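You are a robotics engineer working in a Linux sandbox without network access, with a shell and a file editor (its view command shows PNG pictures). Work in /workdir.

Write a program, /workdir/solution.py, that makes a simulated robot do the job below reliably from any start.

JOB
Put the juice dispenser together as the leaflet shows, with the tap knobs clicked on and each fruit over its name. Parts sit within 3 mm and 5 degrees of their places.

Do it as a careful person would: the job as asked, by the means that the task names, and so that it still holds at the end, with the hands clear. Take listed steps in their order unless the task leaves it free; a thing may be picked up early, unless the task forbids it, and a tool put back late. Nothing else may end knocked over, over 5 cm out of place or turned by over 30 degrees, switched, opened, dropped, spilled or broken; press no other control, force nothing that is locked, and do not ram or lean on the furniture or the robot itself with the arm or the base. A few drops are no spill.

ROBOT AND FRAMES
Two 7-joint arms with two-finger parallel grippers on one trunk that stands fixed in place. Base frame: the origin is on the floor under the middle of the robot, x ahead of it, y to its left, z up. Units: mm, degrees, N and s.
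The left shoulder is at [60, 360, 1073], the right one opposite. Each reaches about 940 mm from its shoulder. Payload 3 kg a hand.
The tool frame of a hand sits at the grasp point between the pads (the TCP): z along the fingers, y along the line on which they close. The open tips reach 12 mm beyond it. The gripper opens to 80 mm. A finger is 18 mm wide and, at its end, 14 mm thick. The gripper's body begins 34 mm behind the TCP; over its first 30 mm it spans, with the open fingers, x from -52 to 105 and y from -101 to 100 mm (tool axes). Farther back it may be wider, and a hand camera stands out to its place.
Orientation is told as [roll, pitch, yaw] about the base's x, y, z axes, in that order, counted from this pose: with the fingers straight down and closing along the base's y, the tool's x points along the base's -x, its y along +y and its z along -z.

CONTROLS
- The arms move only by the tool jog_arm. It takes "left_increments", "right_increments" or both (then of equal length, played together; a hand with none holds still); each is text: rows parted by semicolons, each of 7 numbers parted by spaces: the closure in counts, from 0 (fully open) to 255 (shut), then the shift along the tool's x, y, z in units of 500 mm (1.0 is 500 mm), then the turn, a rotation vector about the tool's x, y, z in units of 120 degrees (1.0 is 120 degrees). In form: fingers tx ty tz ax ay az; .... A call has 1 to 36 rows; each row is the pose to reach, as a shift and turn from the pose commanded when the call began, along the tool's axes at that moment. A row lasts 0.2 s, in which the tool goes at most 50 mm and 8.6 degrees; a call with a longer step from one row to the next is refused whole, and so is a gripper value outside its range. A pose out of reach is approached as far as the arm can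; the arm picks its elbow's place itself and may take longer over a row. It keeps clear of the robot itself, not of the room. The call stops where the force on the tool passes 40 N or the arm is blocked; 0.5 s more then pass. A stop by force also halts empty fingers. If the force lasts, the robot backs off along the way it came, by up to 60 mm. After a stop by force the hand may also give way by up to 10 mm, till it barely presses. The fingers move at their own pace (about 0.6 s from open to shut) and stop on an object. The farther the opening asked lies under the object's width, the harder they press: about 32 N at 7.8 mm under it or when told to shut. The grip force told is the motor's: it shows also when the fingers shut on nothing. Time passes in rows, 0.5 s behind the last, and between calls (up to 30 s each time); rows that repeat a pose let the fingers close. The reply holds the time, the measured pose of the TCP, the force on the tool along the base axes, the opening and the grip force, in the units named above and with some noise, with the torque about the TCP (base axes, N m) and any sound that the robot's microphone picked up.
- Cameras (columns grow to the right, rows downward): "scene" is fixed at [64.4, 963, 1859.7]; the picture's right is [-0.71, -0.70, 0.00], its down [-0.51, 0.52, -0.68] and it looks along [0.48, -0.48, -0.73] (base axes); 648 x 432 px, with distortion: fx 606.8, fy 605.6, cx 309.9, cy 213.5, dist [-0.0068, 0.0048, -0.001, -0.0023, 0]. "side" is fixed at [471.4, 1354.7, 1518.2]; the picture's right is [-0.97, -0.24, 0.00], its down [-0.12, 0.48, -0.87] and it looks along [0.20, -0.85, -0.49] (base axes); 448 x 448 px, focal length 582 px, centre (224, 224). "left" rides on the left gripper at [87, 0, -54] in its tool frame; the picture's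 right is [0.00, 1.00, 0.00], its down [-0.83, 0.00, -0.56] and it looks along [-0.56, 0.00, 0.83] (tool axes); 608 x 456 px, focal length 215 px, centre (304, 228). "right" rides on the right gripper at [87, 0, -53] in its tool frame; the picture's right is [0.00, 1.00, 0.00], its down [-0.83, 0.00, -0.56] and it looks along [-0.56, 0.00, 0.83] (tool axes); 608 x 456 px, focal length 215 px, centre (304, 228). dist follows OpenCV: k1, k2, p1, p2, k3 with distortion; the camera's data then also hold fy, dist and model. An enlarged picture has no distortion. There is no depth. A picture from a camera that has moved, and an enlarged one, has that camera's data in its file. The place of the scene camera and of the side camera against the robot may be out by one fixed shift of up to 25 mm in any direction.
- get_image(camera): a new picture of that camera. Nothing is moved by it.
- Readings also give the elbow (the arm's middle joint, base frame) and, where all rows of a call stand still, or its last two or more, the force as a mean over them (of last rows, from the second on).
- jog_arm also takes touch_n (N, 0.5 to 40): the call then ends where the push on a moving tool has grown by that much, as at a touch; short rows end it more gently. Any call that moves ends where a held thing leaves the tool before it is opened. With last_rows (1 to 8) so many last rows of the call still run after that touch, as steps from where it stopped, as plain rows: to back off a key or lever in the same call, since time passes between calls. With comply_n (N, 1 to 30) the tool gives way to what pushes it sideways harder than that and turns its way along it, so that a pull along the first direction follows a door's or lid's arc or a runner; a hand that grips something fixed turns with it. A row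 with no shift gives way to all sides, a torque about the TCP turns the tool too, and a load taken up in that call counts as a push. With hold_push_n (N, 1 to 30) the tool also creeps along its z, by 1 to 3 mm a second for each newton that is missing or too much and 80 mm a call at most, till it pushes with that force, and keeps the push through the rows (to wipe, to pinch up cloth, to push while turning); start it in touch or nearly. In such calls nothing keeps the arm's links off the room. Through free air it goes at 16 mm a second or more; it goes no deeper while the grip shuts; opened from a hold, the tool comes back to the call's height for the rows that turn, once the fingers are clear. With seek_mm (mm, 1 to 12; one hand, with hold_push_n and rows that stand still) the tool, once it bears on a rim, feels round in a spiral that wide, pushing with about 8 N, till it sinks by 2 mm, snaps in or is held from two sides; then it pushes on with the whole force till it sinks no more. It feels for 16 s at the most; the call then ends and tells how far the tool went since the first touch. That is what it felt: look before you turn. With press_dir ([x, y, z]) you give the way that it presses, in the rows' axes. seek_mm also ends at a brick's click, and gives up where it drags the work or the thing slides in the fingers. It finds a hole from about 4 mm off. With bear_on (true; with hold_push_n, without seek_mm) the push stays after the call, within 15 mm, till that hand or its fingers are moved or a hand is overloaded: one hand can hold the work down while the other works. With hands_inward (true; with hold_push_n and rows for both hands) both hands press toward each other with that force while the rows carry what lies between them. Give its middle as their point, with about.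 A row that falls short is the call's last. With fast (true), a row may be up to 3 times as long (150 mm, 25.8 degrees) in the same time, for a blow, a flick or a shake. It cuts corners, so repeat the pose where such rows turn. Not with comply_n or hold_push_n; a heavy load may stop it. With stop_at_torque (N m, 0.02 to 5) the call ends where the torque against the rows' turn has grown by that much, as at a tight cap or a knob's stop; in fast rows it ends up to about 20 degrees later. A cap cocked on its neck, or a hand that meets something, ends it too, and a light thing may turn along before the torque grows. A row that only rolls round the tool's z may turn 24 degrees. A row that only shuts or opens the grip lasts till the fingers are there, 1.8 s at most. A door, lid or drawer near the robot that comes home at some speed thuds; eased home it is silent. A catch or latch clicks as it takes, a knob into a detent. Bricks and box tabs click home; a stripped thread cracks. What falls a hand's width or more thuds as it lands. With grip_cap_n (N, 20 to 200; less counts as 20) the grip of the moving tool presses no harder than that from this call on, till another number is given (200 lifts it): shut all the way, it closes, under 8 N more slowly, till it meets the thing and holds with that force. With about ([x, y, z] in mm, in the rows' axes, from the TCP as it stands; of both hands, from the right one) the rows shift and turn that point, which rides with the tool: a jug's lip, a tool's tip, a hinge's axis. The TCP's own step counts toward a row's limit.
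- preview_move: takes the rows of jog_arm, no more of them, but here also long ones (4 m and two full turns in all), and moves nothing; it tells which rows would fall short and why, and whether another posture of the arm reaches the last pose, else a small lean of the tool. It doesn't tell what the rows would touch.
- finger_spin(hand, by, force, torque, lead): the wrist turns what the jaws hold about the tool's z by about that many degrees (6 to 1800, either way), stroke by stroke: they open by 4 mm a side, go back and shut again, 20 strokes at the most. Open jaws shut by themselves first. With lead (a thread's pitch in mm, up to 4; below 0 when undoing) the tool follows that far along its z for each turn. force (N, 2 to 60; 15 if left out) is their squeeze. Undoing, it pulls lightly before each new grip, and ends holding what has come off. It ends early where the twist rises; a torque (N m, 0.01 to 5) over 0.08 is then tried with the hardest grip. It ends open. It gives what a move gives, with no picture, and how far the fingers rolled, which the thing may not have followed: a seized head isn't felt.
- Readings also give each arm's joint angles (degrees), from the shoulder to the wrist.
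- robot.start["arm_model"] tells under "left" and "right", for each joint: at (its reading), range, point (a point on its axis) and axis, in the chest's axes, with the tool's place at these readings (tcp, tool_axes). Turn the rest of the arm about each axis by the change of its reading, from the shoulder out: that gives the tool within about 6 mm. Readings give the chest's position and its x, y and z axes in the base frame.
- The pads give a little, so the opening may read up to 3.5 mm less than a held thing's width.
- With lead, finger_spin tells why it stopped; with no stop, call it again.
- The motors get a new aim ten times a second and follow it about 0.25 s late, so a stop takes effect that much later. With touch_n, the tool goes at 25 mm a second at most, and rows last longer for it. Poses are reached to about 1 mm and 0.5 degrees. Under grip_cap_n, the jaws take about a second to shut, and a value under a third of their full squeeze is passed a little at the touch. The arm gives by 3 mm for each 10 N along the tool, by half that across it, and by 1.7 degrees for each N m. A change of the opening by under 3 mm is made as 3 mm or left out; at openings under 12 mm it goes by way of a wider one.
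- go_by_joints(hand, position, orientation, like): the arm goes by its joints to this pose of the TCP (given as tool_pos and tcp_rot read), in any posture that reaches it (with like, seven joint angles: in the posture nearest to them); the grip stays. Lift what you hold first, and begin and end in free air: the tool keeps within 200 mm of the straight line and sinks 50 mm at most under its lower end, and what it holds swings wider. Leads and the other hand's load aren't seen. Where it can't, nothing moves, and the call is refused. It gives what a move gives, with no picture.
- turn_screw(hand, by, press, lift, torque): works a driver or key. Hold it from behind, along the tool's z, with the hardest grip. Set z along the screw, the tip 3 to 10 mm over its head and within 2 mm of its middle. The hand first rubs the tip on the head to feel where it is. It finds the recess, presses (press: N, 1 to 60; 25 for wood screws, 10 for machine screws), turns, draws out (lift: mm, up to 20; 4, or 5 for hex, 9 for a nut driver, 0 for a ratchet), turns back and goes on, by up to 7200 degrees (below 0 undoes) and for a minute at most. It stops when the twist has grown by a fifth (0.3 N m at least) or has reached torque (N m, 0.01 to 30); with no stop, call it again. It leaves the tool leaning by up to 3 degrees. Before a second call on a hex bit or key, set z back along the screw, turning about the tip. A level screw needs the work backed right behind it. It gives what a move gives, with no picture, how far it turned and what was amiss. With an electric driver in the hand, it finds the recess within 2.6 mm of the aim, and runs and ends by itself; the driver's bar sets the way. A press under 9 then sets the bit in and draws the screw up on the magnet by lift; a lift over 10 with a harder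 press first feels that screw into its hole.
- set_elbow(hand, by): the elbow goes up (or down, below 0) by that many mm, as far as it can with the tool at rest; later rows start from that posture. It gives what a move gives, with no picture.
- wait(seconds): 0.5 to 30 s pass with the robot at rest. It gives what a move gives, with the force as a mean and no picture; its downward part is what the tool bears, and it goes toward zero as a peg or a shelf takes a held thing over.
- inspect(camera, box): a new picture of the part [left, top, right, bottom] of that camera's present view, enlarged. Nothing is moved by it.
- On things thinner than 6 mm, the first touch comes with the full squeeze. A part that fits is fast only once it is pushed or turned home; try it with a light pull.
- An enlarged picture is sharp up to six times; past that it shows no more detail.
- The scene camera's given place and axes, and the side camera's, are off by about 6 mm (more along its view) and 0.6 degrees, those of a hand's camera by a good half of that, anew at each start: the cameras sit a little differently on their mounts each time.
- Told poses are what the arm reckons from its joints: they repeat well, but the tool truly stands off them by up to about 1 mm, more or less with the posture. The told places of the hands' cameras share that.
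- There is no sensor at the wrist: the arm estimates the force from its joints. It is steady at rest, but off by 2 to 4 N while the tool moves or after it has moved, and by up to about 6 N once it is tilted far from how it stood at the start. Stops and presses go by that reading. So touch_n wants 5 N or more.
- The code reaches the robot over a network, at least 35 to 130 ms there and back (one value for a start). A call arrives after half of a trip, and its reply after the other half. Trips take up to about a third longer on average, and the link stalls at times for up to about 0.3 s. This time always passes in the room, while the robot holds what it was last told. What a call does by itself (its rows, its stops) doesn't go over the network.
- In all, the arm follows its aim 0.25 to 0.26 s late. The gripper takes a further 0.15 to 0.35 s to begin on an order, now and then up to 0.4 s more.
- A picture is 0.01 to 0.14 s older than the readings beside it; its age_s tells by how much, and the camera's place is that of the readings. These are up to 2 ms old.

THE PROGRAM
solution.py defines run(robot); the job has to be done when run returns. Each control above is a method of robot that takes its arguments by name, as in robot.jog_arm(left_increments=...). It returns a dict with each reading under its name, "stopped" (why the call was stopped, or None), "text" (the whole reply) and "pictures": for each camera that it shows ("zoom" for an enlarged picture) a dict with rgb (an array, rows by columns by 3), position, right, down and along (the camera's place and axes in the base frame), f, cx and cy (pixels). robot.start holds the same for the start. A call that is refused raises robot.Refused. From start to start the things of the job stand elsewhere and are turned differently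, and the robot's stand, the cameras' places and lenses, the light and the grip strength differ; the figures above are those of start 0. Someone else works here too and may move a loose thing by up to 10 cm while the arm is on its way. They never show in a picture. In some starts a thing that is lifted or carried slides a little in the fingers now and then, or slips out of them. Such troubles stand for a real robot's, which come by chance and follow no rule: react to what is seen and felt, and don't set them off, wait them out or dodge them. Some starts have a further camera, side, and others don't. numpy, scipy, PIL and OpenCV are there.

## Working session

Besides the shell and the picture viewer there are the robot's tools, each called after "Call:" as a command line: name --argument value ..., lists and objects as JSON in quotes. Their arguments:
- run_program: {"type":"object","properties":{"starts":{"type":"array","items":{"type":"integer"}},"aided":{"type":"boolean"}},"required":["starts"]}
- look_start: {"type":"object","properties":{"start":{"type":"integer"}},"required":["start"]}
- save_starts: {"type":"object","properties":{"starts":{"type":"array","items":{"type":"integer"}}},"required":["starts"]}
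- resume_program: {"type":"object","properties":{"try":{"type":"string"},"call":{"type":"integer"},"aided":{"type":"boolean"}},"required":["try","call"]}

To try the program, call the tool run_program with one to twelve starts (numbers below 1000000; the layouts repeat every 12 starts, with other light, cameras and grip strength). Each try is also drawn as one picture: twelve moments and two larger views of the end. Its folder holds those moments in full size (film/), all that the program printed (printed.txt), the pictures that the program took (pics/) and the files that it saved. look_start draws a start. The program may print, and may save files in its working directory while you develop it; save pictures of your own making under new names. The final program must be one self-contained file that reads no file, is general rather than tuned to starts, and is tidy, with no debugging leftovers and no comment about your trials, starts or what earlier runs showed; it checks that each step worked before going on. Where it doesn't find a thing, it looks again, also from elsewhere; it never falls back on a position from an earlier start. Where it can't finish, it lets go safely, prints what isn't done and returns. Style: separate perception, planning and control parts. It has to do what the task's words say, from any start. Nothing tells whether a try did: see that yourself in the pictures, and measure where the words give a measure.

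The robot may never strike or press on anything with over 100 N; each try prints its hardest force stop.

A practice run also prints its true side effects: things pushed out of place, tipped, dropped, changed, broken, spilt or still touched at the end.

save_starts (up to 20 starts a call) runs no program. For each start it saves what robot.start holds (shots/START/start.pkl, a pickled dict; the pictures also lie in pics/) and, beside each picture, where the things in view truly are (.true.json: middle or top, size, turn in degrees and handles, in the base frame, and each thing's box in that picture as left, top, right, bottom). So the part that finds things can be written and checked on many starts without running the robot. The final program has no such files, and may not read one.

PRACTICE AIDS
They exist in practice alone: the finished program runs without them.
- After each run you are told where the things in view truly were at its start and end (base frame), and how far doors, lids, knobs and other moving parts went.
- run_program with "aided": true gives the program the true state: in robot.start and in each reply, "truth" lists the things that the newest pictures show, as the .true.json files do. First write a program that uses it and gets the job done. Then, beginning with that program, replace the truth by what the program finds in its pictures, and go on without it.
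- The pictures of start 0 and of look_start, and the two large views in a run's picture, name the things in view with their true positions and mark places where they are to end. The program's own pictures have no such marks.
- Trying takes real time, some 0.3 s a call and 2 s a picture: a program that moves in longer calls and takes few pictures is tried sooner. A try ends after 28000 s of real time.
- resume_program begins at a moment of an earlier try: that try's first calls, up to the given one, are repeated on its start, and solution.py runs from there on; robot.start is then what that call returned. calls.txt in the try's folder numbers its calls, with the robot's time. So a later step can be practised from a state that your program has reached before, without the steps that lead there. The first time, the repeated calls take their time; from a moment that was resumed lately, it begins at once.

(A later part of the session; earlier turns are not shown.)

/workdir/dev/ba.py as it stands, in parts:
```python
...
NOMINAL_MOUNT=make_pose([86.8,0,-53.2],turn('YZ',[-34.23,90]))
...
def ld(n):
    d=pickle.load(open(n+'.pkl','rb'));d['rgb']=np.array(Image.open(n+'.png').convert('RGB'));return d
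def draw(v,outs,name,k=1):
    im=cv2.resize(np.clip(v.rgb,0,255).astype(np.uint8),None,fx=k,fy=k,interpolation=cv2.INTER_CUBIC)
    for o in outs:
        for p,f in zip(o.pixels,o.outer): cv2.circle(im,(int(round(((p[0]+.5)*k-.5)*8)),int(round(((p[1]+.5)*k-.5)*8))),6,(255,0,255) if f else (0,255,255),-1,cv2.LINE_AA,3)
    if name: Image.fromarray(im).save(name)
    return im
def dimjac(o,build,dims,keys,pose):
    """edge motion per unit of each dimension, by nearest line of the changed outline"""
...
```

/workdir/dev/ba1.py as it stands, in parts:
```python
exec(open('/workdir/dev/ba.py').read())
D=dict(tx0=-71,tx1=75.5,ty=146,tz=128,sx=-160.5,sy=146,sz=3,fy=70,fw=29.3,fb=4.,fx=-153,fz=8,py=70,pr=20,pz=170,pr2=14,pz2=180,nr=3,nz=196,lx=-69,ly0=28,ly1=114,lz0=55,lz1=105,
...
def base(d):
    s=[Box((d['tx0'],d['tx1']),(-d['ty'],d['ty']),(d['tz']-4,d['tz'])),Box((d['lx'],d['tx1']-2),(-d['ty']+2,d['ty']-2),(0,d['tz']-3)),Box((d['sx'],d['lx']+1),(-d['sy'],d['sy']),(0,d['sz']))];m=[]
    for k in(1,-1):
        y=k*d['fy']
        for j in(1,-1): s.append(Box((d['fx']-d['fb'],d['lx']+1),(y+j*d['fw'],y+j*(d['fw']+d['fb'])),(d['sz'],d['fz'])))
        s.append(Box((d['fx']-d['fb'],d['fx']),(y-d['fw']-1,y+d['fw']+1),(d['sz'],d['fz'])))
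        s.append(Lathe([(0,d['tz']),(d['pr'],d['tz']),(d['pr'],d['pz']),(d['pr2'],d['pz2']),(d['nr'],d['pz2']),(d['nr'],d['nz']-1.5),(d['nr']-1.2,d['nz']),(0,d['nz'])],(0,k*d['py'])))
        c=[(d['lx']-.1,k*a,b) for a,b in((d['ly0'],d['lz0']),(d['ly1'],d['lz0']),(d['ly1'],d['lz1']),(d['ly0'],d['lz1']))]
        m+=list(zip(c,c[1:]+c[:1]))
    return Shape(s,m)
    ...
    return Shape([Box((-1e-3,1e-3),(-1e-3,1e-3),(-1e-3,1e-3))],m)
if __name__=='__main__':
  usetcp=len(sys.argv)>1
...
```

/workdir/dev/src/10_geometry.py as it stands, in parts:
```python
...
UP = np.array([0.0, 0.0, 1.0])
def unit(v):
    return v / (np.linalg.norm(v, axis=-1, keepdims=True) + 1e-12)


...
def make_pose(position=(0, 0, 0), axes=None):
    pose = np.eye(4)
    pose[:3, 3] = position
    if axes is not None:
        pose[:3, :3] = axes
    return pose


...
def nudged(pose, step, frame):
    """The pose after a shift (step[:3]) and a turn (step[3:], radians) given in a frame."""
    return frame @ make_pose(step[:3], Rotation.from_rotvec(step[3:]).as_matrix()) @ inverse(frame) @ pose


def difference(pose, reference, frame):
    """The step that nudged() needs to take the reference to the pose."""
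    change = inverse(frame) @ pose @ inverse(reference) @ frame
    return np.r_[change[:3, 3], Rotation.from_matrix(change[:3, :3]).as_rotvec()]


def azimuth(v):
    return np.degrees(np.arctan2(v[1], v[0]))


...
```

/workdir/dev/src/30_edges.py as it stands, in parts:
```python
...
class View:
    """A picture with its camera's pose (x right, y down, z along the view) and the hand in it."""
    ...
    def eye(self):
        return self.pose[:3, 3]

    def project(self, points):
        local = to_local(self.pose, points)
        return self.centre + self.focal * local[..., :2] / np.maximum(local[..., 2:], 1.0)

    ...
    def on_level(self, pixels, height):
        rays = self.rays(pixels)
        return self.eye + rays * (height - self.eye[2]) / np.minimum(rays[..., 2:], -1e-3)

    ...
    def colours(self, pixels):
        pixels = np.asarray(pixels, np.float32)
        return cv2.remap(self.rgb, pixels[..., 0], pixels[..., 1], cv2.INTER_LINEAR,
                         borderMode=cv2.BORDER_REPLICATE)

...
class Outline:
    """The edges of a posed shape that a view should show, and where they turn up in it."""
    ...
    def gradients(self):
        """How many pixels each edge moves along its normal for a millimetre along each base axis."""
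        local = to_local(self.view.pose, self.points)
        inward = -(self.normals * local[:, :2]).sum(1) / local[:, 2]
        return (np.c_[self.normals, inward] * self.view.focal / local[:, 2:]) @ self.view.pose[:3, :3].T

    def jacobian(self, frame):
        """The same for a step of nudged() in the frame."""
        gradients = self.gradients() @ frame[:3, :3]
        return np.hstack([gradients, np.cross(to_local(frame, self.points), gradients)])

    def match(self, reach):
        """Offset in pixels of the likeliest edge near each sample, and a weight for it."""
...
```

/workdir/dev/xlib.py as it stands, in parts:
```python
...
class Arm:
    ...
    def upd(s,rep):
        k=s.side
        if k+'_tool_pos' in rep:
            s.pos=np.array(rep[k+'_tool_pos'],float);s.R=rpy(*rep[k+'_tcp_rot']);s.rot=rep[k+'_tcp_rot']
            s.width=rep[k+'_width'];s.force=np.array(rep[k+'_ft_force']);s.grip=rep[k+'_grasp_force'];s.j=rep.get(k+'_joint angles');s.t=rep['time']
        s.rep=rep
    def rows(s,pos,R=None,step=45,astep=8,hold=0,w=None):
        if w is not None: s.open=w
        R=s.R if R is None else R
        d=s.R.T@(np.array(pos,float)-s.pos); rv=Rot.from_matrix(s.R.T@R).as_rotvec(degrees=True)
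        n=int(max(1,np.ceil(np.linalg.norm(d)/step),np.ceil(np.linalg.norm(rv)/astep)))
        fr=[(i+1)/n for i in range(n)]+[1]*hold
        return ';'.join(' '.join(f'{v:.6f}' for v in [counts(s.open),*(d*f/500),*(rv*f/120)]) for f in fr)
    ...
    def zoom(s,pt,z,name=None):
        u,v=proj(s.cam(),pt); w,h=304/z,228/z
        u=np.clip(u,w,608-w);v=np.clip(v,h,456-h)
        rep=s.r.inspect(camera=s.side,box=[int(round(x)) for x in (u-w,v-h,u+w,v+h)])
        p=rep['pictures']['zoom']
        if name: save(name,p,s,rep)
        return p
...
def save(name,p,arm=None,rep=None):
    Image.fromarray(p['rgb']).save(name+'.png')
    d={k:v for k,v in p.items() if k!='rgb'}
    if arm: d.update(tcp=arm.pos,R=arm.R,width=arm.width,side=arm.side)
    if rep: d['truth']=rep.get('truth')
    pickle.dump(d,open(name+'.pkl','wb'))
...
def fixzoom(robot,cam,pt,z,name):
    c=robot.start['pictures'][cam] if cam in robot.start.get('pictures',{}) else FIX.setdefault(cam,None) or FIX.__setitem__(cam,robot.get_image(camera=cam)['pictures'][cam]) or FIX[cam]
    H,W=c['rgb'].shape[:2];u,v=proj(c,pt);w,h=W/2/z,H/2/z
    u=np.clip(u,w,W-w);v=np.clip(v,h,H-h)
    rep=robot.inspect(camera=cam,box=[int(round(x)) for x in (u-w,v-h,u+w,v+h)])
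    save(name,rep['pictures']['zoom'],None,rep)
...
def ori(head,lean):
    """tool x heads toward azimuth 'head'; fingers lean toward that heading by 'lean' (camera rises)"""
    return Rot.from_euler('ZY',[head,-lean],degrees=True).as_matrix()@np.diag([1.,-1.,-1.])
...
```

Call:
run_program --starts '[2,4,10]' --aided true

```text
start 2: the program ran to its end; ended at 176 s after 134 calls; force stops 0; side effects: none; picture: runs/006_start2/film.png
truly, at the start (base frame, mm): drip pan middle [626.0, 209.0, 751.0], turned -59.0 degrees; drip grid middle [606.0, 297.0, 754.0], turned -89.0 degrees; bowl seal middle [592.0, 389.0, 746.0], turned -78.0 degrees; paddle bearing middle [658.0, 463.0, 748.0], turned -78.0 degrees; dispenser bowl middle [826.0, 240.0, 802.0], turned -90.0 degrees; stirring paddle middle [702.0, 396.0, 790.0], turned -93.0 degrees; bowl lid middle [848.0, 424.0, 756.0], turned -101.0 degrees; tap piston middle [713.0, 305.0, 769.0], turned -90.0 degrees; mango topper middle [757.0, -305.0, 787.0], turned -90.0 degrees; drip pan middle [630.0, -202.0, 751.0], turned -92.0 degrees; drip grid middle [629.0, -284.0, 754.0], turned -74.0 degrees; bowl seal middle [638.0, -380.0, 746.0], turned -99.0 degrees; paddle bearing middle [571.0, -360.0, 748.0], turned -121.0 degrees; dispenser bowl middle [826.0, -240.0, 802.0], turned -90.0 degrees; stirring paddle middle [733.0, -419.0, 790.0], turned -99.0 degrees; bowl lid middle [891.0, -397.0, 756.0], turned -103.0 degrees
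truly, at the end (base frame, mm): drip pan middle [626.0, 209.0, 751.0], turned -59.0 degrees; drip grid middle [606.0, 297.0, 754.0], turned -89.0 degrees; bowl seal middle [592.0, 389.0, 746.0], turned -78.0 degrees; paddle bearing middle [658.0, 463.0, 748.0], turned -78.0 degrees; dispenser bowl middle [826.0, 240.0, 802.0], turned -90.0 degrees; stirring paddle middle [702.0, 396.0, 790.0], turned -93.0 degrees; bowl lid middle [848.0, 424.0, 756.0], turned -101.0 degrees; tap piston middle [713.0, 305.0, 769.0], turned -90.0 degrees; mango topper middle [757.0, -305.0, 787.0], turned -90.0 degrees; drip pan middle [630.0, -202.0, 751.0], turned -92.0 degrees; drip grid middle [629.0, -284.0, 754.0], turned -74.0 degrees; bowl seal middle [638.0, -380.0, 746.0], turned -99.0 degrees; paddle bearing middle [571.0, -360.0, 748.0], turned -121.0 degrees; dispenser bowl middle [826.0, -240.0, 802.0], turned -90.0 degrees; stirring paddle middle [733.0, -419.0, 790.0], turned -99.0 degrees; bowl lid middle [891.0, -397.0, 756.0], turned -103.0 degrees
left p_lid0 t 114.6 -> [809.  434.2 887.1] [-5.4, 13.7, -31.2] F [ 0.6 -0.2  0.8] w 79.9 g 0.0 None ['left hand out of reach, approached as far as the arm can: row 8 (row 8: the arm is stretched; short by 4.0 mm and 2.0 degrees)', "left joints allow a turn about the tool's z of: [180.0, -150.0]"] []
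left p_lime0 t 133.0 -> [775.9 308.3 896.2] [-1.0, 23.0, -4.5] F [-0.4  1.1  0.7] w 79.9 g 0.0 None ['left hand out of reach, approached as far as the arm can: row 12 (row 12: the arm is stretched; short by 5.0 mm and 5.0 degrees)', "left joints allow a turn about the tool's z of: [210.0, -120.0]"] []
left p_tap0 t 152.2 -> [772.2 246.9 880.2] [-1.6, 22.5, -6.2] F [-0.5  0.4  0.7] w 79.9 g 0.0 None ['left hand out of reach, approached as far as the arm can: row 12 (row 12: the arm is stretched; short by 9.0 mm and 6.0 degrees)', "left joints allow a turn about the tool's z of: [220.0, -110.0]"] []
left p_bowl0 t 160.7 -> [807.8 262.6 906.9] [-5.7, 12.3, -35.5] F [-1.3  0.7  0. ] w 79.9 g 0.0 None ['left hand out of reach, approached as far as the arm can: row 8 (row 8: the arm is stretched; short by 9.0 mm and 7.0 degrees)', "left joints allow a turn about the tool's z of: [180.0, -150.0]"] []

start 4: the program ran to its end; ended at 181 s after 134 calls; force stops 0; side effects: none; picture: runs/006_start4/film.png
truly, at the start (base frame, mm): drip pan middle [610.0, 217.0, 751.0], turned -109.0 degrees; drip grid middle [637.0, 304.0, 754.0], turned -96.0 degrees; bowl seal middle [615.0, 380.0, 746.0], turned -89.0 degrees; paddle bearing middle [744.0, 507.0, 748.0], turned -95.0 degrees; dispenser bowl middle [826.0, 240.0, 802.0], turned -90.0 degrees; stirring paddle middle [705.0, 439.0, 790.0], turned -85.0 degrees; bowl lid middle [854.0, 398.0, 756.0], turned -92.0 degrees; tap piston middle [713.0, 305.0, 769.0], turned -90.0 degrees; mango topper middle [757.0, -305.0, 787.0], turned -90.0 degrees; drip pan middle [611.0, -213.0, 751.0], turned -82.0 degrees; drip grid middle [626.0, -310.0, 754.0], turned -92.0 degrees; bowl seal middle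 [611.0, -397.0, 746.0], turned -84.0 degrees; paddle bearing middle [598.0, -472.0, 748.0], turned -119.0 degrees; dispenser bowl middle [826.0, -240.0, 802.0], turned -90.0 degrees; stirring paddle middle [710.0, -397.0, 790.0], turned -86.0 degrees; bowl lid middle [850.0, -422.0, 756.0], turned -76.0 degrees
truly, at the end (base frame, mm): drip pan middle [610.0, 217.0, 751.0], turned -109.0 degrees; drip grid middle [637.0, 304.0, 754.0], turned -96.0 degrees; bowl seal middle [615.0, 380.0, 746.0], turned -89.0 degrees; paddle bearing middle [744.0, 507.0, 748.0], turned -95.0 degrees; dispenser bowl middle [826.0, 240.0, 802.0], turned -90.0 degrees; stirring paddle middle [705.0, 439.0, 790.0], turned -85.0 degrees; bowl lid middle [854.0, 398.0, 756.0], turned -92.0 degrees; tap piston middle [713.0, 305.0, 769.0], turned -90.0 degrees; mango topper middle [757.0, -305.0, 787.0], turned -90.0 degrees; drip pan middle [611.0, -213.0, 751.0], turned -82.0 degrees; drip grid middle [626.0, -310.0, 754.0], turned -92.0 degrees; bowl seal middle [611.0, -397.0, 746.0], turned -84.0 degrees; paddle bearing middle [598.0, -472.0, 748.0], turned -119.0 degrees; dispenser bowl middle [826.0, -240.0, 802.0], turned -90.0 degrees; stirring paddle middle [710.0, -397.0, 790.0], turned -86.0 degrees; bowl lid middle [850.0, -422.0, 756.0], turned -76.0 degrees
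left p_bearing0 t 99.6 -> [764.2 505.5 861.1] [-0.1, 23.6, -1.4] F [-1.2 -0.6  0.7] w 80.1 g 0.1 None ['left hand out of reach, approached as far as the arm can: row 12 (row 12: the arm is stretched; short by 3.0 mm and 1.0 degrees)', "left joints allow a turn about the tool's z of: [200.0, -130.0]"] []
left p_lid0 t 118.0 -> [809.2 433.6 887.1] [-5.2, 13.8, -32.4] F [ 0.  -0.5  1.2] w 80.1 g 0.0 None ['left hand out of reach, approached as far as the arm can: row 8 (row 8: the arm is stretched; short by 9.0 mm and 3.0 degrees)', "left joints allow a turn about the tool's z of: [170.0, -160.0]"] []
left p_lime0 t 136.9 -> [776.4 308.  897.3] [-1.4, 22.9, -5.0] F [-0.7  0.6  0.3] w 80.1 g 0.1 None ['left hand out of reach, approached as far as the arm can: row 12 (row 12: the arm is stretched; short by 5.0 mm and 5.0 degrees)', "left joints allow a turn about the tool's z of: [210.0, -120.0]"] []
left p_tap0 t 156.0 -> [772.  248.4 879.9] [-1.5, 22.5, -6.1] F [-3.3  0.7  2.1] w 80.1 g 0.0 None ['left hand out of reach, approached as far as the arm can: row 12 (row 12: the arm is stretched; short by 10.0 mm and 6.0 degrees)', "left joints allow a turn about the tool's z of: [220.0, -110.0]"] []
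left p_bowl0 t 165.0 -> [807.4 261.1 907.3] [-5.8, 12.3, -35.2] F [ 2.  -2.5 -0.1] w 80.1 g 0.0 None ['left hand out of reach, approached as far as the arm can: row 8 (row 8: the arm is stretched; short by 9.0 mm and 6.0 degrees)', "left joints allow a turn about the tool's z of: [180.0, -150.0]"] []

start 10: the program ran to its end; ended at 171 s after 134 calls; force stops 0; side effects: none; picture: runs/006_start10/film.png
truly, at the start (base frame, mm): drip pan middle [635.0, 192.0, 751.0], turned -93.0 degrees; drip grid middle [631.0, 269.0, 754.0], turned -88.0 degrees; bowl seal middle [611.0, 355.0, 746.0], turned -92.0 degrees; paddle bearing middle [574.0, 436.0, 748.0], turned -58.0 degrees; dispenser bowl middle [826.0, 240.0, 802.0], turned -90.0 degrees; stirring paddle middle [704.0, 432.0, 790.0], turned -85.0 degrees; bowl lid middle [873.0, 413.0, 756.0], turned -101.0 degrees; tap piston middle [713.0, 305.0, 769.0], turned -90.0 degrees; mango topper middle [757.0, -305.0, 787.0], turned -90.0 degrees; drip pan middle [633.0, -229.0, 751.0], turned -90.0 degrees; drip grid middle [637.0, -312.0, 754.0], turned -90.0 degrees; bowl seal middle [597.0, -392.0, 746.0], turned -84.0 degrees; paddle bearing middle [674.0, -366.0, 748.0], turned -121.0 degrees; dispenser bowl middle [826.0, -240.0, 802.0], turned -90.0 degrees; stirring paddle middle [714.0, -441.0, 790.0], turned -84.0 degrees; bowl lid middle [844.0, -431.0, 756.0], turned -94.0 degrees
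truly, at the end (base frame, mm): drip pan middle [635.0, 192.0, 751.0], turned -93.0 degrees; drip grid middle [631.0, 269.0, 754.0], turned -88.0 degrees; bowl seal middle [611.0, 355.0, 746.0], turned -92.0 degrees; paddle bearing middle [574.0, 436.0, 748.0], turned -58.0 degrees; dispenser bowl middle [826.0, 240.0, 802.0], turned -90.0 degrees; stirring paddle middle [704.0, 432.0, 790.0], turned -85.0 degrees; bowl lid middle [873.0, 413.0, 756.0], turned -101.0 degrees; tap piston middle [713.0, 305.0, 769.0], turned -90.0 degrees; mango topper middle [757.0, -305.0, 787.0], turned -90.0 degrees; drip pan middle [633.0, -229.0, 751.0], turned -90.0 degrees; drip grid middle [637.0, -312.0, 754.0], turned -90.0 degrees; bowl seal middle [597.0, -392.0, 746.0], turned -84.0 degrees; paddle bearing middle [674.0, -366.0, 748.0], turned -121.0 degrees; dispenser bowl middle [826.0, -240.0, 802.0], turned -90.0 degrees; stirring paddle middle [714.0, -441.0, 790.0], turned -84.0 degrees; bowl lid middle [844.0, -431.0, 756.0], turned -94.0 degrees
left p_lid0 t 111.1 -> [813.  443.3 889.5] [-5.7, 12.2, -36.1] F [-0.4  2.   0.9] w 80.0 g 0.2 None ['left hand out of reach, approached as far as the arm can: row 8 (row 8: the arm is stretched; short by 18.0 mm and 7.0 degrees)', "left joints allow a turn about the tool's z of: [170.0, -160.0]"] []
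left p_lid2 t 116.8 -> [862.6 464.4 886.8] [0.3, -6.1, -78.2] F [-0.8  0.7  0. ] w 80.0 g 0.1 None ['left hand out of reach, approached as far as the arm can: row 11 (row 11: the arm is stretched; short by 7.0 mm and 7.0 degrees)', "left joints allow a turn about the tool's z of: [120.0, -210.0]"] []
left p_lime0 t 129.2 -> [775.3 307.4 896.7] [-0.8, 23.1, -3.7] F [-1.4  1.   0.3] w 80.0 g 0.0 None ['left hand out of reach, approached as far as the arm can: row 12 (row 12: the arm is stretched; short by 5.0 mm and 4.0 degrees)', "left joints allow a turn about the tool's z of: [210.0, -120.0]"] []
left p_tap0 t 147.3 -> [772.3 247.6 878.9] [-1.5, 22.5, -6.2] F [-1.   0.1  0.8] w 80.0 g 0.1 None ['left hand out of reach, approached as far as the arm can: row 12 (row 12: the arm is stretched; short by 10.0 mm and 6.0 degrees)', "left joints allow a turn about the tool's z of: [220.0, -120.0]"] []
left p_bowl0 t 155.6 -> [807.7 262.3 906.4] [-5.8, 12.3, -35.6] F [-1.7  1.2  0.3] w 80.0 g 0.1 None ['left hand out of reach, approached as far as the arm can: row 8 (row 8: the arm is stretched; short by 9.0 mm and 6.0 degrees)', "left joints allow a turn about the tool's z of: [190.0, -140.0]"] []
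```

```bash
cd /workdir && cat > dev/ba2.py <<'E'
__name__='x'
exec(open('/workdir/dev/ba1.py').read())
D=dict(tx0=-73.2,tx1=72.7,ty=145.7,tz=128.3,sx=-162.5,sy=144,sz=4,fy=72,fw=29,fb=4.,fx=-155.5,fz=8,py=72,pr=20,pz=169,pr2=14,pz2=179.5,nr=2.5,nz=195.6,lx=-71.2,ly0=29.8,ly1=115,lz0=55.7,lz1=105.8)
mode=sys.argv[1]
sets=[]
for s in(2,4,10):
    for h in 'lr':
        vs=[]
        for f in sorted(glob.glob(f'/workdir/runs/006_start{s}/{h}[0-689]*.pkl')):
            p=ld(f[:-4]);v=View(p,NOMINAL_MOUNT,80.);v.name=f'{s}'+f.split('/')[-1][:-4];v.tcp=p['tcp']
            v.dR=np.degrees(Rotation.from_matrix(v.tool[:3,:3]@p['R'].T).as_rotvec())
            v.tool[:3,3]=p['tcp']
            if mode=='R': v.tool[:3,:3]=p['R']
            vs.append(v)
        sets.append(dict(views=vs,mount=NOMINAL_MOUNT.copy(),pose=make_pose([775,0,740]),name=f'{s}{h}'))
keys=list(D)
R=[12,10,8,6,5,5,5,4,3,3,2]
for it,reach in enumerate(R):
    nk=len(keys);N=nk+12*len(sets);H=np.zeros((N,N));b=np.zeros(N);rep=[]
    for i,S in enumerate(sets):
        for v in S['views']:
            v.mount=S['mount'];pose=S['pose']
            if it<3 and v.focal>220: continue
            o=Outline(v,base(D),pose)
            e,w=o.match(reach);w=w/(1+(e/(reach/3))**2)
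            J=np.zeros((len(e),N))
            if it>=4: J[:,:nk]=dimjac(o,base,D,keys,pose)
            J[:,nk+12*i:nk+12*i+6]=-o.jacobian(v.pose);J[:,nk+12*i+6:nk+12*i+12]=o.jacobian(pose)
            H+=J.T@(J*w[:,None]);b+=J.T@(w*e);v.o=o
            if it==len(R)-1:
                G=o.gradients();rep.append((v.name,len(e),np.median(np.abs(e[w>0])),np.linalg.solve(G.T@(G*w[:,None])+np.eye(3),G.T@(w*e)),v.dR))
        j=nk+12*i+8;H[j,j]+=3;b[j]+=3*(740-S['pose'][2,3])
    damp=np.r_[np.full(nk,.5),np.tile([.1,.1,.1,1e4,1e4,1e4,.01,.01,.01,1e12,1e12,10],len(sets))]
    x=np.linalg.solve(H+np.diag(damp),b)
    for j,k in enumerate(keys): D[k]+=x[j]
    for i,S in enumerate(sets):
        S['mount']=nudged(S['mount'],x[nk+12*i:nk+12*i+6],S['mount']);S['pose']=nudged(S['pose'],x[nk+12*i+6:nk+12*i+12],S['pose'])
print({k:round(float(v),2) for k,v in D.items()})
for S in sets: print(S['name'],S['mount'][:3,3]-NOMINAL_MOUNT[:3,3],np.degrees(difference(S['mount'],NOMINAL_MOUNT,NOMINAL_MOUNT)[3:]),S['pose'][:3,3],azimuth(S['pose'][:3,0]).round(2),np.mean([v.dR for v in S['views']],0),np.std([v.dR for v in S['views']],0))
print('rms shift',np.sqrt(np.mean([r[3]**2 for r in rep],0)),np.mean([r[2] for r in rep]))
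pickle.dump({S['name']:(S['mount'],S['pose']) for S in sets},open(f'/workdir/dev/mounts{mode}.pkl','wb'))
vs={v.name[2:]:v for v in sets[2]['views']};Image.fromarray(np.vstack([np.hstack([draw(vs[i],[vs[i].o],None) for i in r]) for r in(('4l','8f','8l'),('9l','9p','9f'))])).save('/tmp/m.png')
E
export OMP_NUM_THREADS=1 OPENBLAS_NUM_THREADS=1; python3 dev/ba2.py C > /tmp/o2.txt & python3 dev/ba2.py R; wait; cat /tmp/o2.txt
```

```text
{'tx0': -73.53, 'tx1': 72.27, 'ty': 145.43, 'tz': 126.95, 'sx': -162.73, 'sy': 144.28, 'sz': 3.27, 'fy': 72.42, 'fw': 28.74, 'fb': 4.71, 'fx': -156.03, 'fz': 4.79, 'py': 72.05, 'pr': 19.92, 'pz': 170.11, 'pr2': 13.94, 'pz2': 177.53, 'nr': 2.96, 'nz': 193.47, 'lx': -72.1, 'ly0': 29.62, 'ly1': 114.75, 'lz0': 54.87, 'lz1': 105.0}
2l [-0.15 -1.58  3.23] [ 0.04 -0.42  0.56] [774.59  -0.39 743.31] 0.07 [ 0.05 -0.05  0.06] [0.03 0.03 0.05]
2r [1.21 2.24 0.26] [ 0.1  -0.12 -0.07] [775.6   -0.07 741.65] -0.11 [ 0.06 -0.03  0.01] [0.04 0.05 0.03]
4l [ 1.87 -0.58  0.03] [-0.12  0.17 -0.15] [775.02   0.07 742.79] 0.02 [ 0.07  0.07 -0.01] [0.03 0.03 0.04]
4r [ 0.01  2.36 -0.14] [ 0.11  0.06 -0.1 ] [776.64  -0.58 741.73] -0.11 [ 0.06  0.07 -0.01] [0.02 0.03 0.03]
10l [-4.49 -4.01  2.91] [ 0.26 -0.16 -0.43] [775.68   0.54 742.73] 0.03 [0.09 0.03 0.03] [0.03 0.04 0.02]
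10r [-1.53  2.11  9.43] [ 0.07 -0.05 -0.03] [774.99   0.14 742.18] -0.02 [0.1  0.01 0.04] [0.02 0.04 0.02]
rms shift [0.22 0.24 0.22] 0.4445262104479803
{'tx0': -73.5, 'tx1': 72.22, 'ty': 145.47, 'tz': 126.71, 'sx': -162.8, 'sy': 144.31, 'sz': 3.13, 'fy': 72.46, 'fw': 28.61, 'fb': 4.93, 'fx': -155.77, 'fz': 4.55, 'py': 71.99, 'pr': 19.91, 'pz': 169.89, 'pr2': 13.94, 'pz2': 177.27, 'nr': 2.96, 'nz': 193.23, 'lx': -72.12, 'ly0': 29.61, 'ly1': 114.76, 'lz0': 54.63, 'lz1': 104.74}
2l [ 0.03 -1.55  3.84] [-0.03 -0.41  0.59] [774.87  -0.21 743.25] 0.08 [ 0.05 -0.05  0.06] [0.03 0.03 0.05]
2r [1.05 1.91 0.63] [ 0.06 -0.07 -0.14] [775.61   0.29 741.59] -0.03 [ 0.06 -0.03  0.01] [0.04 0.05 0.03]
4l [ 1.82 -0.63 -0.16] [-0.1  0.2 -0.1] [774.74   0.16 742.96] -0.08 [ 0.07  0.07 -0.01] [0.03 0.03 0.04]
4r [-0.07  1.79 -0.61] [ 0.13  0.16 -0.14] [776.22  -0.35 742.32] -0.08 [ 0.06  0.07 -0.01] [0.02 0.03 0.03]
10l [-4.31 -4.    2.95] [ 0.2  -0.15 -0.42] [775.64   0.82 742.9 ] -0.01 [0.09 0.03 0.03] [0.03 0.04 0.02]
10r [-1.45  1.62  9.76] [0.04 0.02 0.02] [775.06   0.6  742.23] -0.08 [0.1  0.01 0.04] [0.02 0.04 0.02]
rms shift [0.22 0.28 0.27] 0.455647637301849
```

View /tmp/m.png

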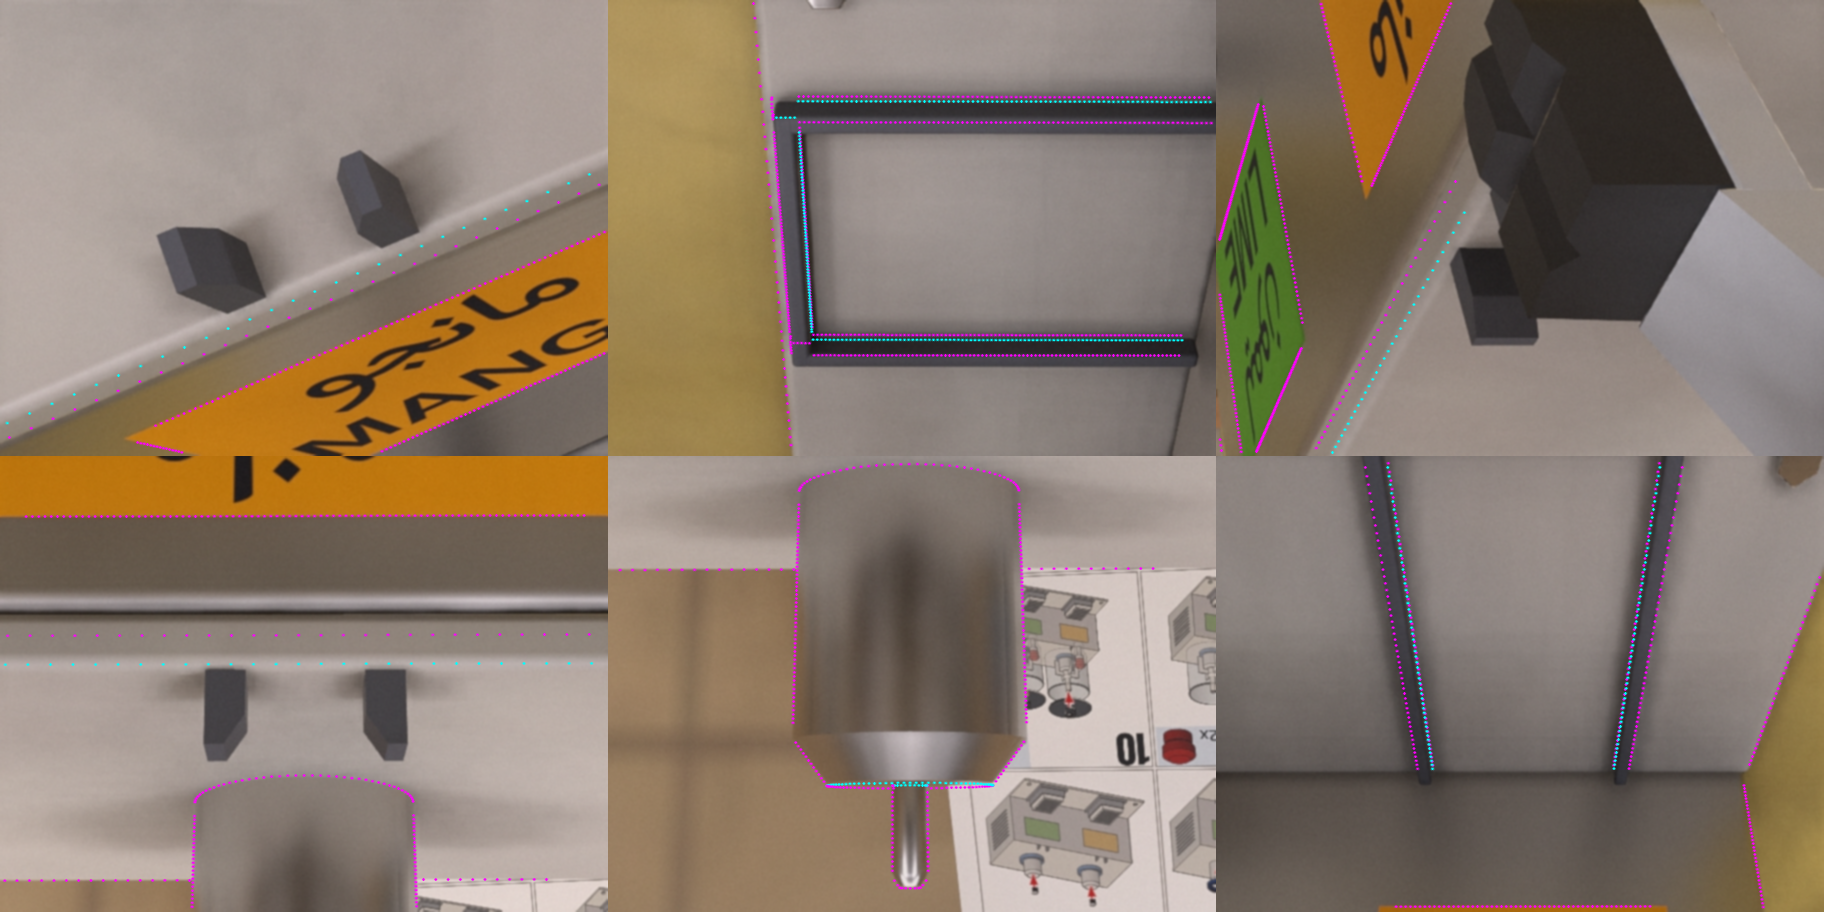

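```bash
cd /workdir && sed -i 's/^D=dict(tx0=-73.2.*/D=dict(tx0=-72.7,tx1=72.7,ty=145.7,tz=130,sx=-162.5,sy=144.5,sz=4,fy=72,fw=29,fb=3.,fx=-156,fz=11,py=72,pr=20,pz=173,pr2=14,pz2=180,nr=3,nz=196,lx=-72,ly0=29.5,ly1=114.5,lz0=57.5,lz1=107.5)/; s/H\[j,j\]+=3;b\[j\]+=3\*/H[j,j]+=30;b[j]+=30*/' dev/ba2.py && sed -i "s/(d\['tz'\]-4,d\['tz'\])/(d['tz']-6,d['tz'])/; s/(-d\['ty'\]+2,d\['ty'\]-2),(0,/(-d['sy'],d['sy']),(0,/" dev/ba1.py && export OMP_NUM_THREADS=1 OPENBLAS_NUM_THREADS=1; python3 dev/ba2.py C
cat > dev/rect.py <<'E'
exec(open('/workdir/dev/ba.py').read())
M=pickle.load(open('/workdir/dev/mountsC.pkl','rb'))
def V(s,n,h='l'):
    p=ld(f'/workdir/runs/006_start{s}/{n}');v=View(p,M[f'{s}{h}'][0],80.);v.tool[:3,3]=p['tcp']-M[f'{s}{h}'][1][:3,3]+[775,0,740];return v
def rect(v,c,half,z0,z1,W=450,step=5):
    k=W/(2*half);H=int((z1-z0)*k)
    d=v.eye[:2]-c[:2];a=unit(np.array([-d[1],d[0],0]))
    X,Y=np.meshgrid((np.arange(W)+.5)/k-half,z1-(np.arange(H)+.5)/k)
    P=np.array([c[0],c[1],740])+X[...,None]*a+Y[...,None]*UP
    im=np.clip(v.colours(v.project(P)),0,255).astype(np.uint8).copy();ov=im.copy()
    for x in range(-(int(half)//step)*step,int(half)+1,step):
        cv2.line(ov,(int((x+half)*k),0),(int((x+half)*k),H),(0,255,255),1);cv2.putText(im,str(x),(int((x+half)*k),10),0,.35,(0,0,0))
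    for z in range(int(z0)//step*step,int(z1)+1,step):
        cv2.line(ov,(0,int((z1-z)*k)),(W,int((z1-z)*k)),(0,255,255),1);cv2.putText(im,str(z),(0,int((z1-z)*k)),0,.35,(0,0,0))
    out=np.zeros((450,W,3),np.uint8);im=cv2.addWeighted(im,.75,ov,.25,0)[:450];out[:len(im)]=im
    return out
if __name__=='__main__':
    v=V(4,'p_knob0');m=(v.rgb[...,0]>2*v.rgb[...,1]);yy,xx=np.nonzero(m);kn=v.on_level([xx.mean(),yy.mean()],757);print(kn)
    ims=[rect(V(4,'p_bearing1'),np.array([744,507]),15,-7,23),rect(V(4,'p_seal1'),np.array([615,380]),32,-26,38),rect(V(4,'p_paddle1'),np.array([705,439]),58,-10,106,step=10),rect(V(4,'p_lid2'),np.array([854,398]),70,-55,85,step=10),
     rect(V(4,'p_knob1'),kn,20,-10,30),rect(V(4,'p_piston1'),np.array([713,305]),25,15,65),rect(V(4,'p_lime2'),np.array([757,305]),25,25,75),rect(V(4,'p_tap1'),np.array([755,240]),35,-10,60)]
    Image.fromarray(np.vstack([np.hstack(ims[:4]),np.hstack(ims[4:])])).save('/tmp/m.png')
E
python3 dev/rect.py
```

```text
{'tx0': -73.13, 'tx1': 72.23, 'ty': 145.38, 'tz': 129.06, 'sx': -162.72, 'sy': 144.4, 'sz': 4.59, 'fy': 72.17, 'fw': 29.15, 'fb': 3.69, 'fx': -156.55, 'fz': 11.01, 'py': 71.96, 'pr': 19.91, 'pz': 172.45, 'pr2': 13.95, 'pz2': 179.52, 'nr': 2.98, 'nz': 195.4, 'lx': -72.16, 'ly0': 29.54, 'ly1': 114.61, 'lz0': 57.16, 'lz1': 107.17}
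2l [-0.13 -1.53  3.86] [-0.02 -0.42  0.59] [774.75  -0.18 740.93] 0.04 [ 0.05 -0.05  0.06] [0.03 0.03 0.05]
2r [0.78 1.8  0.17] [ 0.14 -0.04 -0.17] [775.28   0.19 739.69] -0.02 [ 0.06 -0.03  0.01] [0.04 0.05 0.03]
4l [ 1.77 -0.65 -0.2 ] [-0.09  0.21 -0.09] [774.69   0.2  740.68] -0.1 [ 0.07  0.07 -0.01] [0.03 0.03 0.04]
4r [-0.44  1.71 -0.9 ] [ 0.2   0.19 -0.15] [775.98  -0.47 740.23] -0.1 [ 0.06  0.07 -0.01] [0.02 0.03 0.03]
10l [-4.53 -4.13  2.86] [ 0.24 -0.13 -0.42] [775.53   0.84 740.64] -0.03 [0.09 0.03 0.03] [0.03 0.04 0.02]
10r [-1.69  1.43  9.41] [0.11 0.07 0.02] [774.83   0.5  740.26] -0.11 [0.1  0.01 0.04] [0.02 0.04 0.02]
rms shift [0.21 0.21 0.22] 0.4283341564238071
[698.33 211.6  757.  ]
```

View /tmp/m.png

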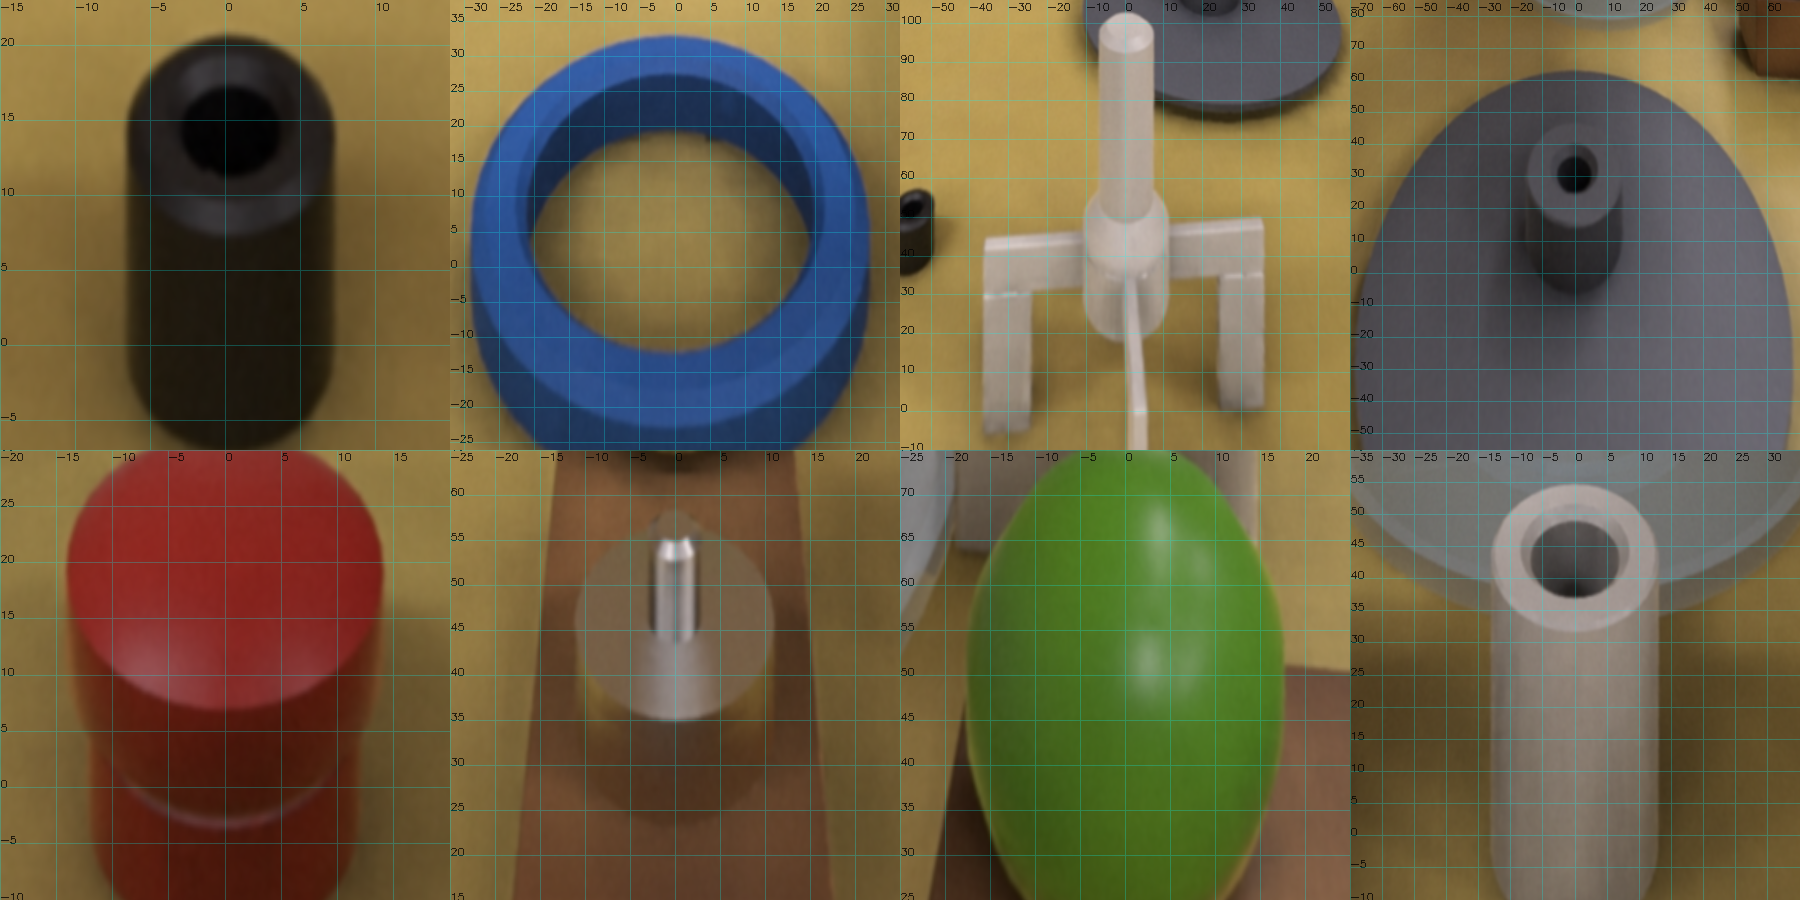

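```bash
cd /workdir && cat >> dev/xlib.py <<'E'
LOG=open('log.txt','w',buffering=1)
def log(*a): print(*a,file=LOG)
class CArm(Arm):
    def __init__(s,*a):
        super().__init__(*a);s.sync()
    def sync(s): s.cp,s.cR=s.pos.copy(),s.R.copy()
    def go(s,pos,R=None,step=45,astep=8,hold=0,w=None,v='',**kw):
        R=s.cR if R is None else R;pos=np.array(pos,float)
        s.pos,s.R=s.cp,s.cR
        rep=s.r.jog_arm(**{s.side+'_increments':s.rows(pos,R,step,astep,hold,w)},**kw);s.upd(rep)
        s.cp,s.cR=pos,R
        extra=[l for l in rep['text'].split('\n') if not l.startswith(('left_','right_','chest','time',s.side+' joints'))]
        if v or extra or rep['stopped']: log(s.side[0],v,'t',s.t,s.pos,'err',np.round(s.pos-pos,1),np.round(Rot.from_matrix(s.R@R.T).as_rotvec(degrees=True),1),'F',s.force,'w',s.width,'g',s.grip,rep['stopped'] or '',extra or '')
        if rep['stopped'] or 'reach' in str(extra) or 'hold_push_n' in kw: s.sync()
        return rep
    def rel(s,d,**kw): return s.go(s.cp+np.array(d,float),**kw)
E
cat > dev/e5.py <<'E'
def run(robot):
    L=CArm(robot,'left');R=CArm(robot,'right')
    R.go([520,-300,1130],ori(-90,-56))
    jobs=[('pan',(626-8.6,209-5.2),0,22,22,211,-10,66,(649.5,72,744.6),180),
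      ('grid',(596,297),0,35,28,181,-10,58,(649.5,72,747),180),
      ('seal',(592,389),0,17,12,0,35,66,(775,72,876),-20),
      ('bearing',(658,463),0,16,16,0,25,30,(775,72,920),-20),
      ('bowl',(850,240+57),0,120,125,0,20,24,(775,72+57,870),0),
      ('paddle',(702,396),0,99,100,-3,15,30,(775,72,890),0),
      ('piston',(713,305),2,48,55,0,20,34,(680,72,880),0),
      ('knob',(698.3,211.8),0,20,22,-30,20,40,(680,72,922),0),
      ('lid',(848,424),0,30,33,0,25,44,(775,72,987),-20),
      ('lime',(757,305),18,35,50,0,25,48,(775,72,1003),-20)]
    h=180
    def travel(p,h2,lean):
        nonlocal h
        if abs(h2-h)>150: L.go((L.cp+p)/2,ori((h+h2)/2,0))
        L.go(p,ori(h2,lean));h=h2
    for nm,xy,z0,gz,H,hd,lean,w,goal,hd2 in jobs:
        log('-----',nm)
        travel(np.array([*xy,980.]),hd,lean)
        L.go([*xy,740+z0+gz+50],w=w,hold=3,v='over')
        L.go([*xy,740+z0+gz],step=12,hold=2,v='down')
        if nm=='seal':
            for ww in(54,50,46): L.go(L.cp,w=ww,hold=4,v='grip')
        L.go(L.cp,w=0,hold=4,v='grip');L.zoom(L.pos,2.5,nm+'_grip')
        L.rel([0,0,40],step=10);L.go([*xy,1050],v='up')
        zs=1088+gz-H/2
        travel(np.array([560,250,zs]),-90 if hd<90 else 270,lean) if nm in('pan','grid') else travel(np.array([560,200+(120 if nm=='bowl' else 0),zs]),-35,lean)
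        R.go([560,30,1130],hold=2)
        z=6 if H<60 and nm!='lid' else 3.5
        c=L.pos-[0,0,gz-H/2]-([33,47,0] if nm=='bowl' else 0)
        R.zoom(c,z,nm+'_side');save_=dict(tcp=L.pos,R=L.R);L.zoom(L.pos,2.5,nm+'_held')
        L.rel([0,0,130],hold=1);R.zoom(c+[0,0,130],z,nm+'_below')
        R.go([520,-300,1130])
        g=np.array(goal,float)+[0,0,gz]
        travel(np.array([g[0]-60,g[1],max(g[2]+(140 if nm=='paddle' else 90),1020)]),hd2,lean)
        if nm in('pan','grid'): L.go([g[0]-20,g[1],g[2]+60])
        else: L.rel([60,0,0])
        L.go(g+[0,0,45],step=15,hold=3,v='above');L.zoom(L.pos,2,nm+'_above')
        L.go(g-[0,0,3],step=2,touch_n=7,v='insert');L.go(L.cp,hold=2,v='rest');L.zoom(L.pos,2,nm+'_in')
        if nm in('knob',):
            for f in (8,14,20,26):
                L.go(L.cp,hold=8,hold_push_n=f,press_dir=list(L.cR.T@[0,0,-1]),v=f'press {f}');fixzoom(robot,'scene',[730,72,920],5,f'knob_press{f}')
                if 'click' in L.rep['text']: break
        L.go(L.cp,w=w,hold=4,v='open');L.rel([0,0,40],step=10,v='clear');L.go([g[0]-(20 if nm in('pan','grid') else 0),g[1],max(L.cp[2]+30,960)],hold=1)
        L.zoom(goal,3,nm+'_done')
        for t in pickle.load(open(nm+'_done.pkl','rb'))['truth']:
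            if abs(t['centre'][1]-72)<50: log('   ',*[t[k] for k in('name','centre','size','yaw','tilt','foot_top_z')])
        L.go([620,200,1080])
E
cat dev/xlib.py dev/e5.py > solution.py
```

```text
(no output)
```

Call:
run_program --starts '[2]' --aided true

```text
start 2: the program ran to its end; ended at 406 s after 273 calls; force stops 0; side effects: none; picture: runs/007_start2/film.png
truly, at the start (base frame, mm): drip pan middle [626.0, 209.0, 751.0], turned -59.0 degrees; drip grid middle [606.0, 297.0, 754.0], turned -89.0 degrees; bowl seal middle [592.0, 389.0, 746.0], turned -78.0 degrees; paddle bearing middle [658.0, 463.0, 748.0], turned -78.0 degrees; dispenser bowl middle [826.0, 240.0, 802.0], turned -90.0 degrees; stirring paddle middle [702.0, 396.0, 790.0], turned -93.0 degrees; bowl lid middle [848.0, 424.0, 756.0], turned -101.0 degrees; tap piston middle [713.0, 305.0, 769.0], turned -90.0 degrees; mango topper middle [757.0, -305.0, 787.0], turned -90.0 degrees; drip pan middle [630.0, -202.0, 751.0], turned -92.0 degrees; drip grid middle [629.0, -284.0, 754.0], turned -74.0 degrees; bowl seal middle [638.0, -380.0, 746.0], turned -99.0 degrees; paddle bearing middle [571.0, -360.0, 748.0], turned -121.0 degrees; dispenser bowl middle [826.0, -240.0, 802.0], turned -90.0 degrees; stirring paddle middle [733.0, -419.0, 790.0], turned -99.0 degrees; bowl lid middle [891.0, -397.0, 756.0], turned -103.0 degrees
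truly, at the end (base frame, mm): drip pan middle [659.0, 73.0, 757.0], turned -90.0 degrees; drip grid middle [660.0, 72.0, 764.0], turned -90.0 degrees; bowl seal middle [775.0, 72.0, 909.0], turned -90.0 degrees; paddle bearing middle [775.0, 72.0, 939.0], turned -98.0 degrees; dispenser bowl middle [747.0, 71.0, 932.0], turned -91.0 degrees; stirring paddle middle [777.0, 73.0, 965.0], turned -90.0 degrees; bowl lid middle [777.0, 72.0, 1024.0], turned -118.0 degrees; tap piston middle [675.0, 72.0, 923.0], turned -96.0 degrees; mango topper middle [757.0, -305.0, 787.0], turned -90.0 degrees; drip pan middle [630.0, -202.0, 751.0], turned -92.0 degrees; drip grid middle [629.0, -284.0, 754.0], turned -74.0 degrees; bowl seal middle [638.0, -380.0, 746.0], turned -99.0 degrees; paddle bearing middle [571.0, -360.0, 748.0], turned -121.0 degrees; dispenser bowl middle [826.0, -240.0, 802.0], turned -90.0 degrees; stirring paddle middle [733.0, -419.0, 790.0], turned -99.0 degrees; bowl lid middle [891.0, -397.0, 756.0], turned -103.0 degrees
```

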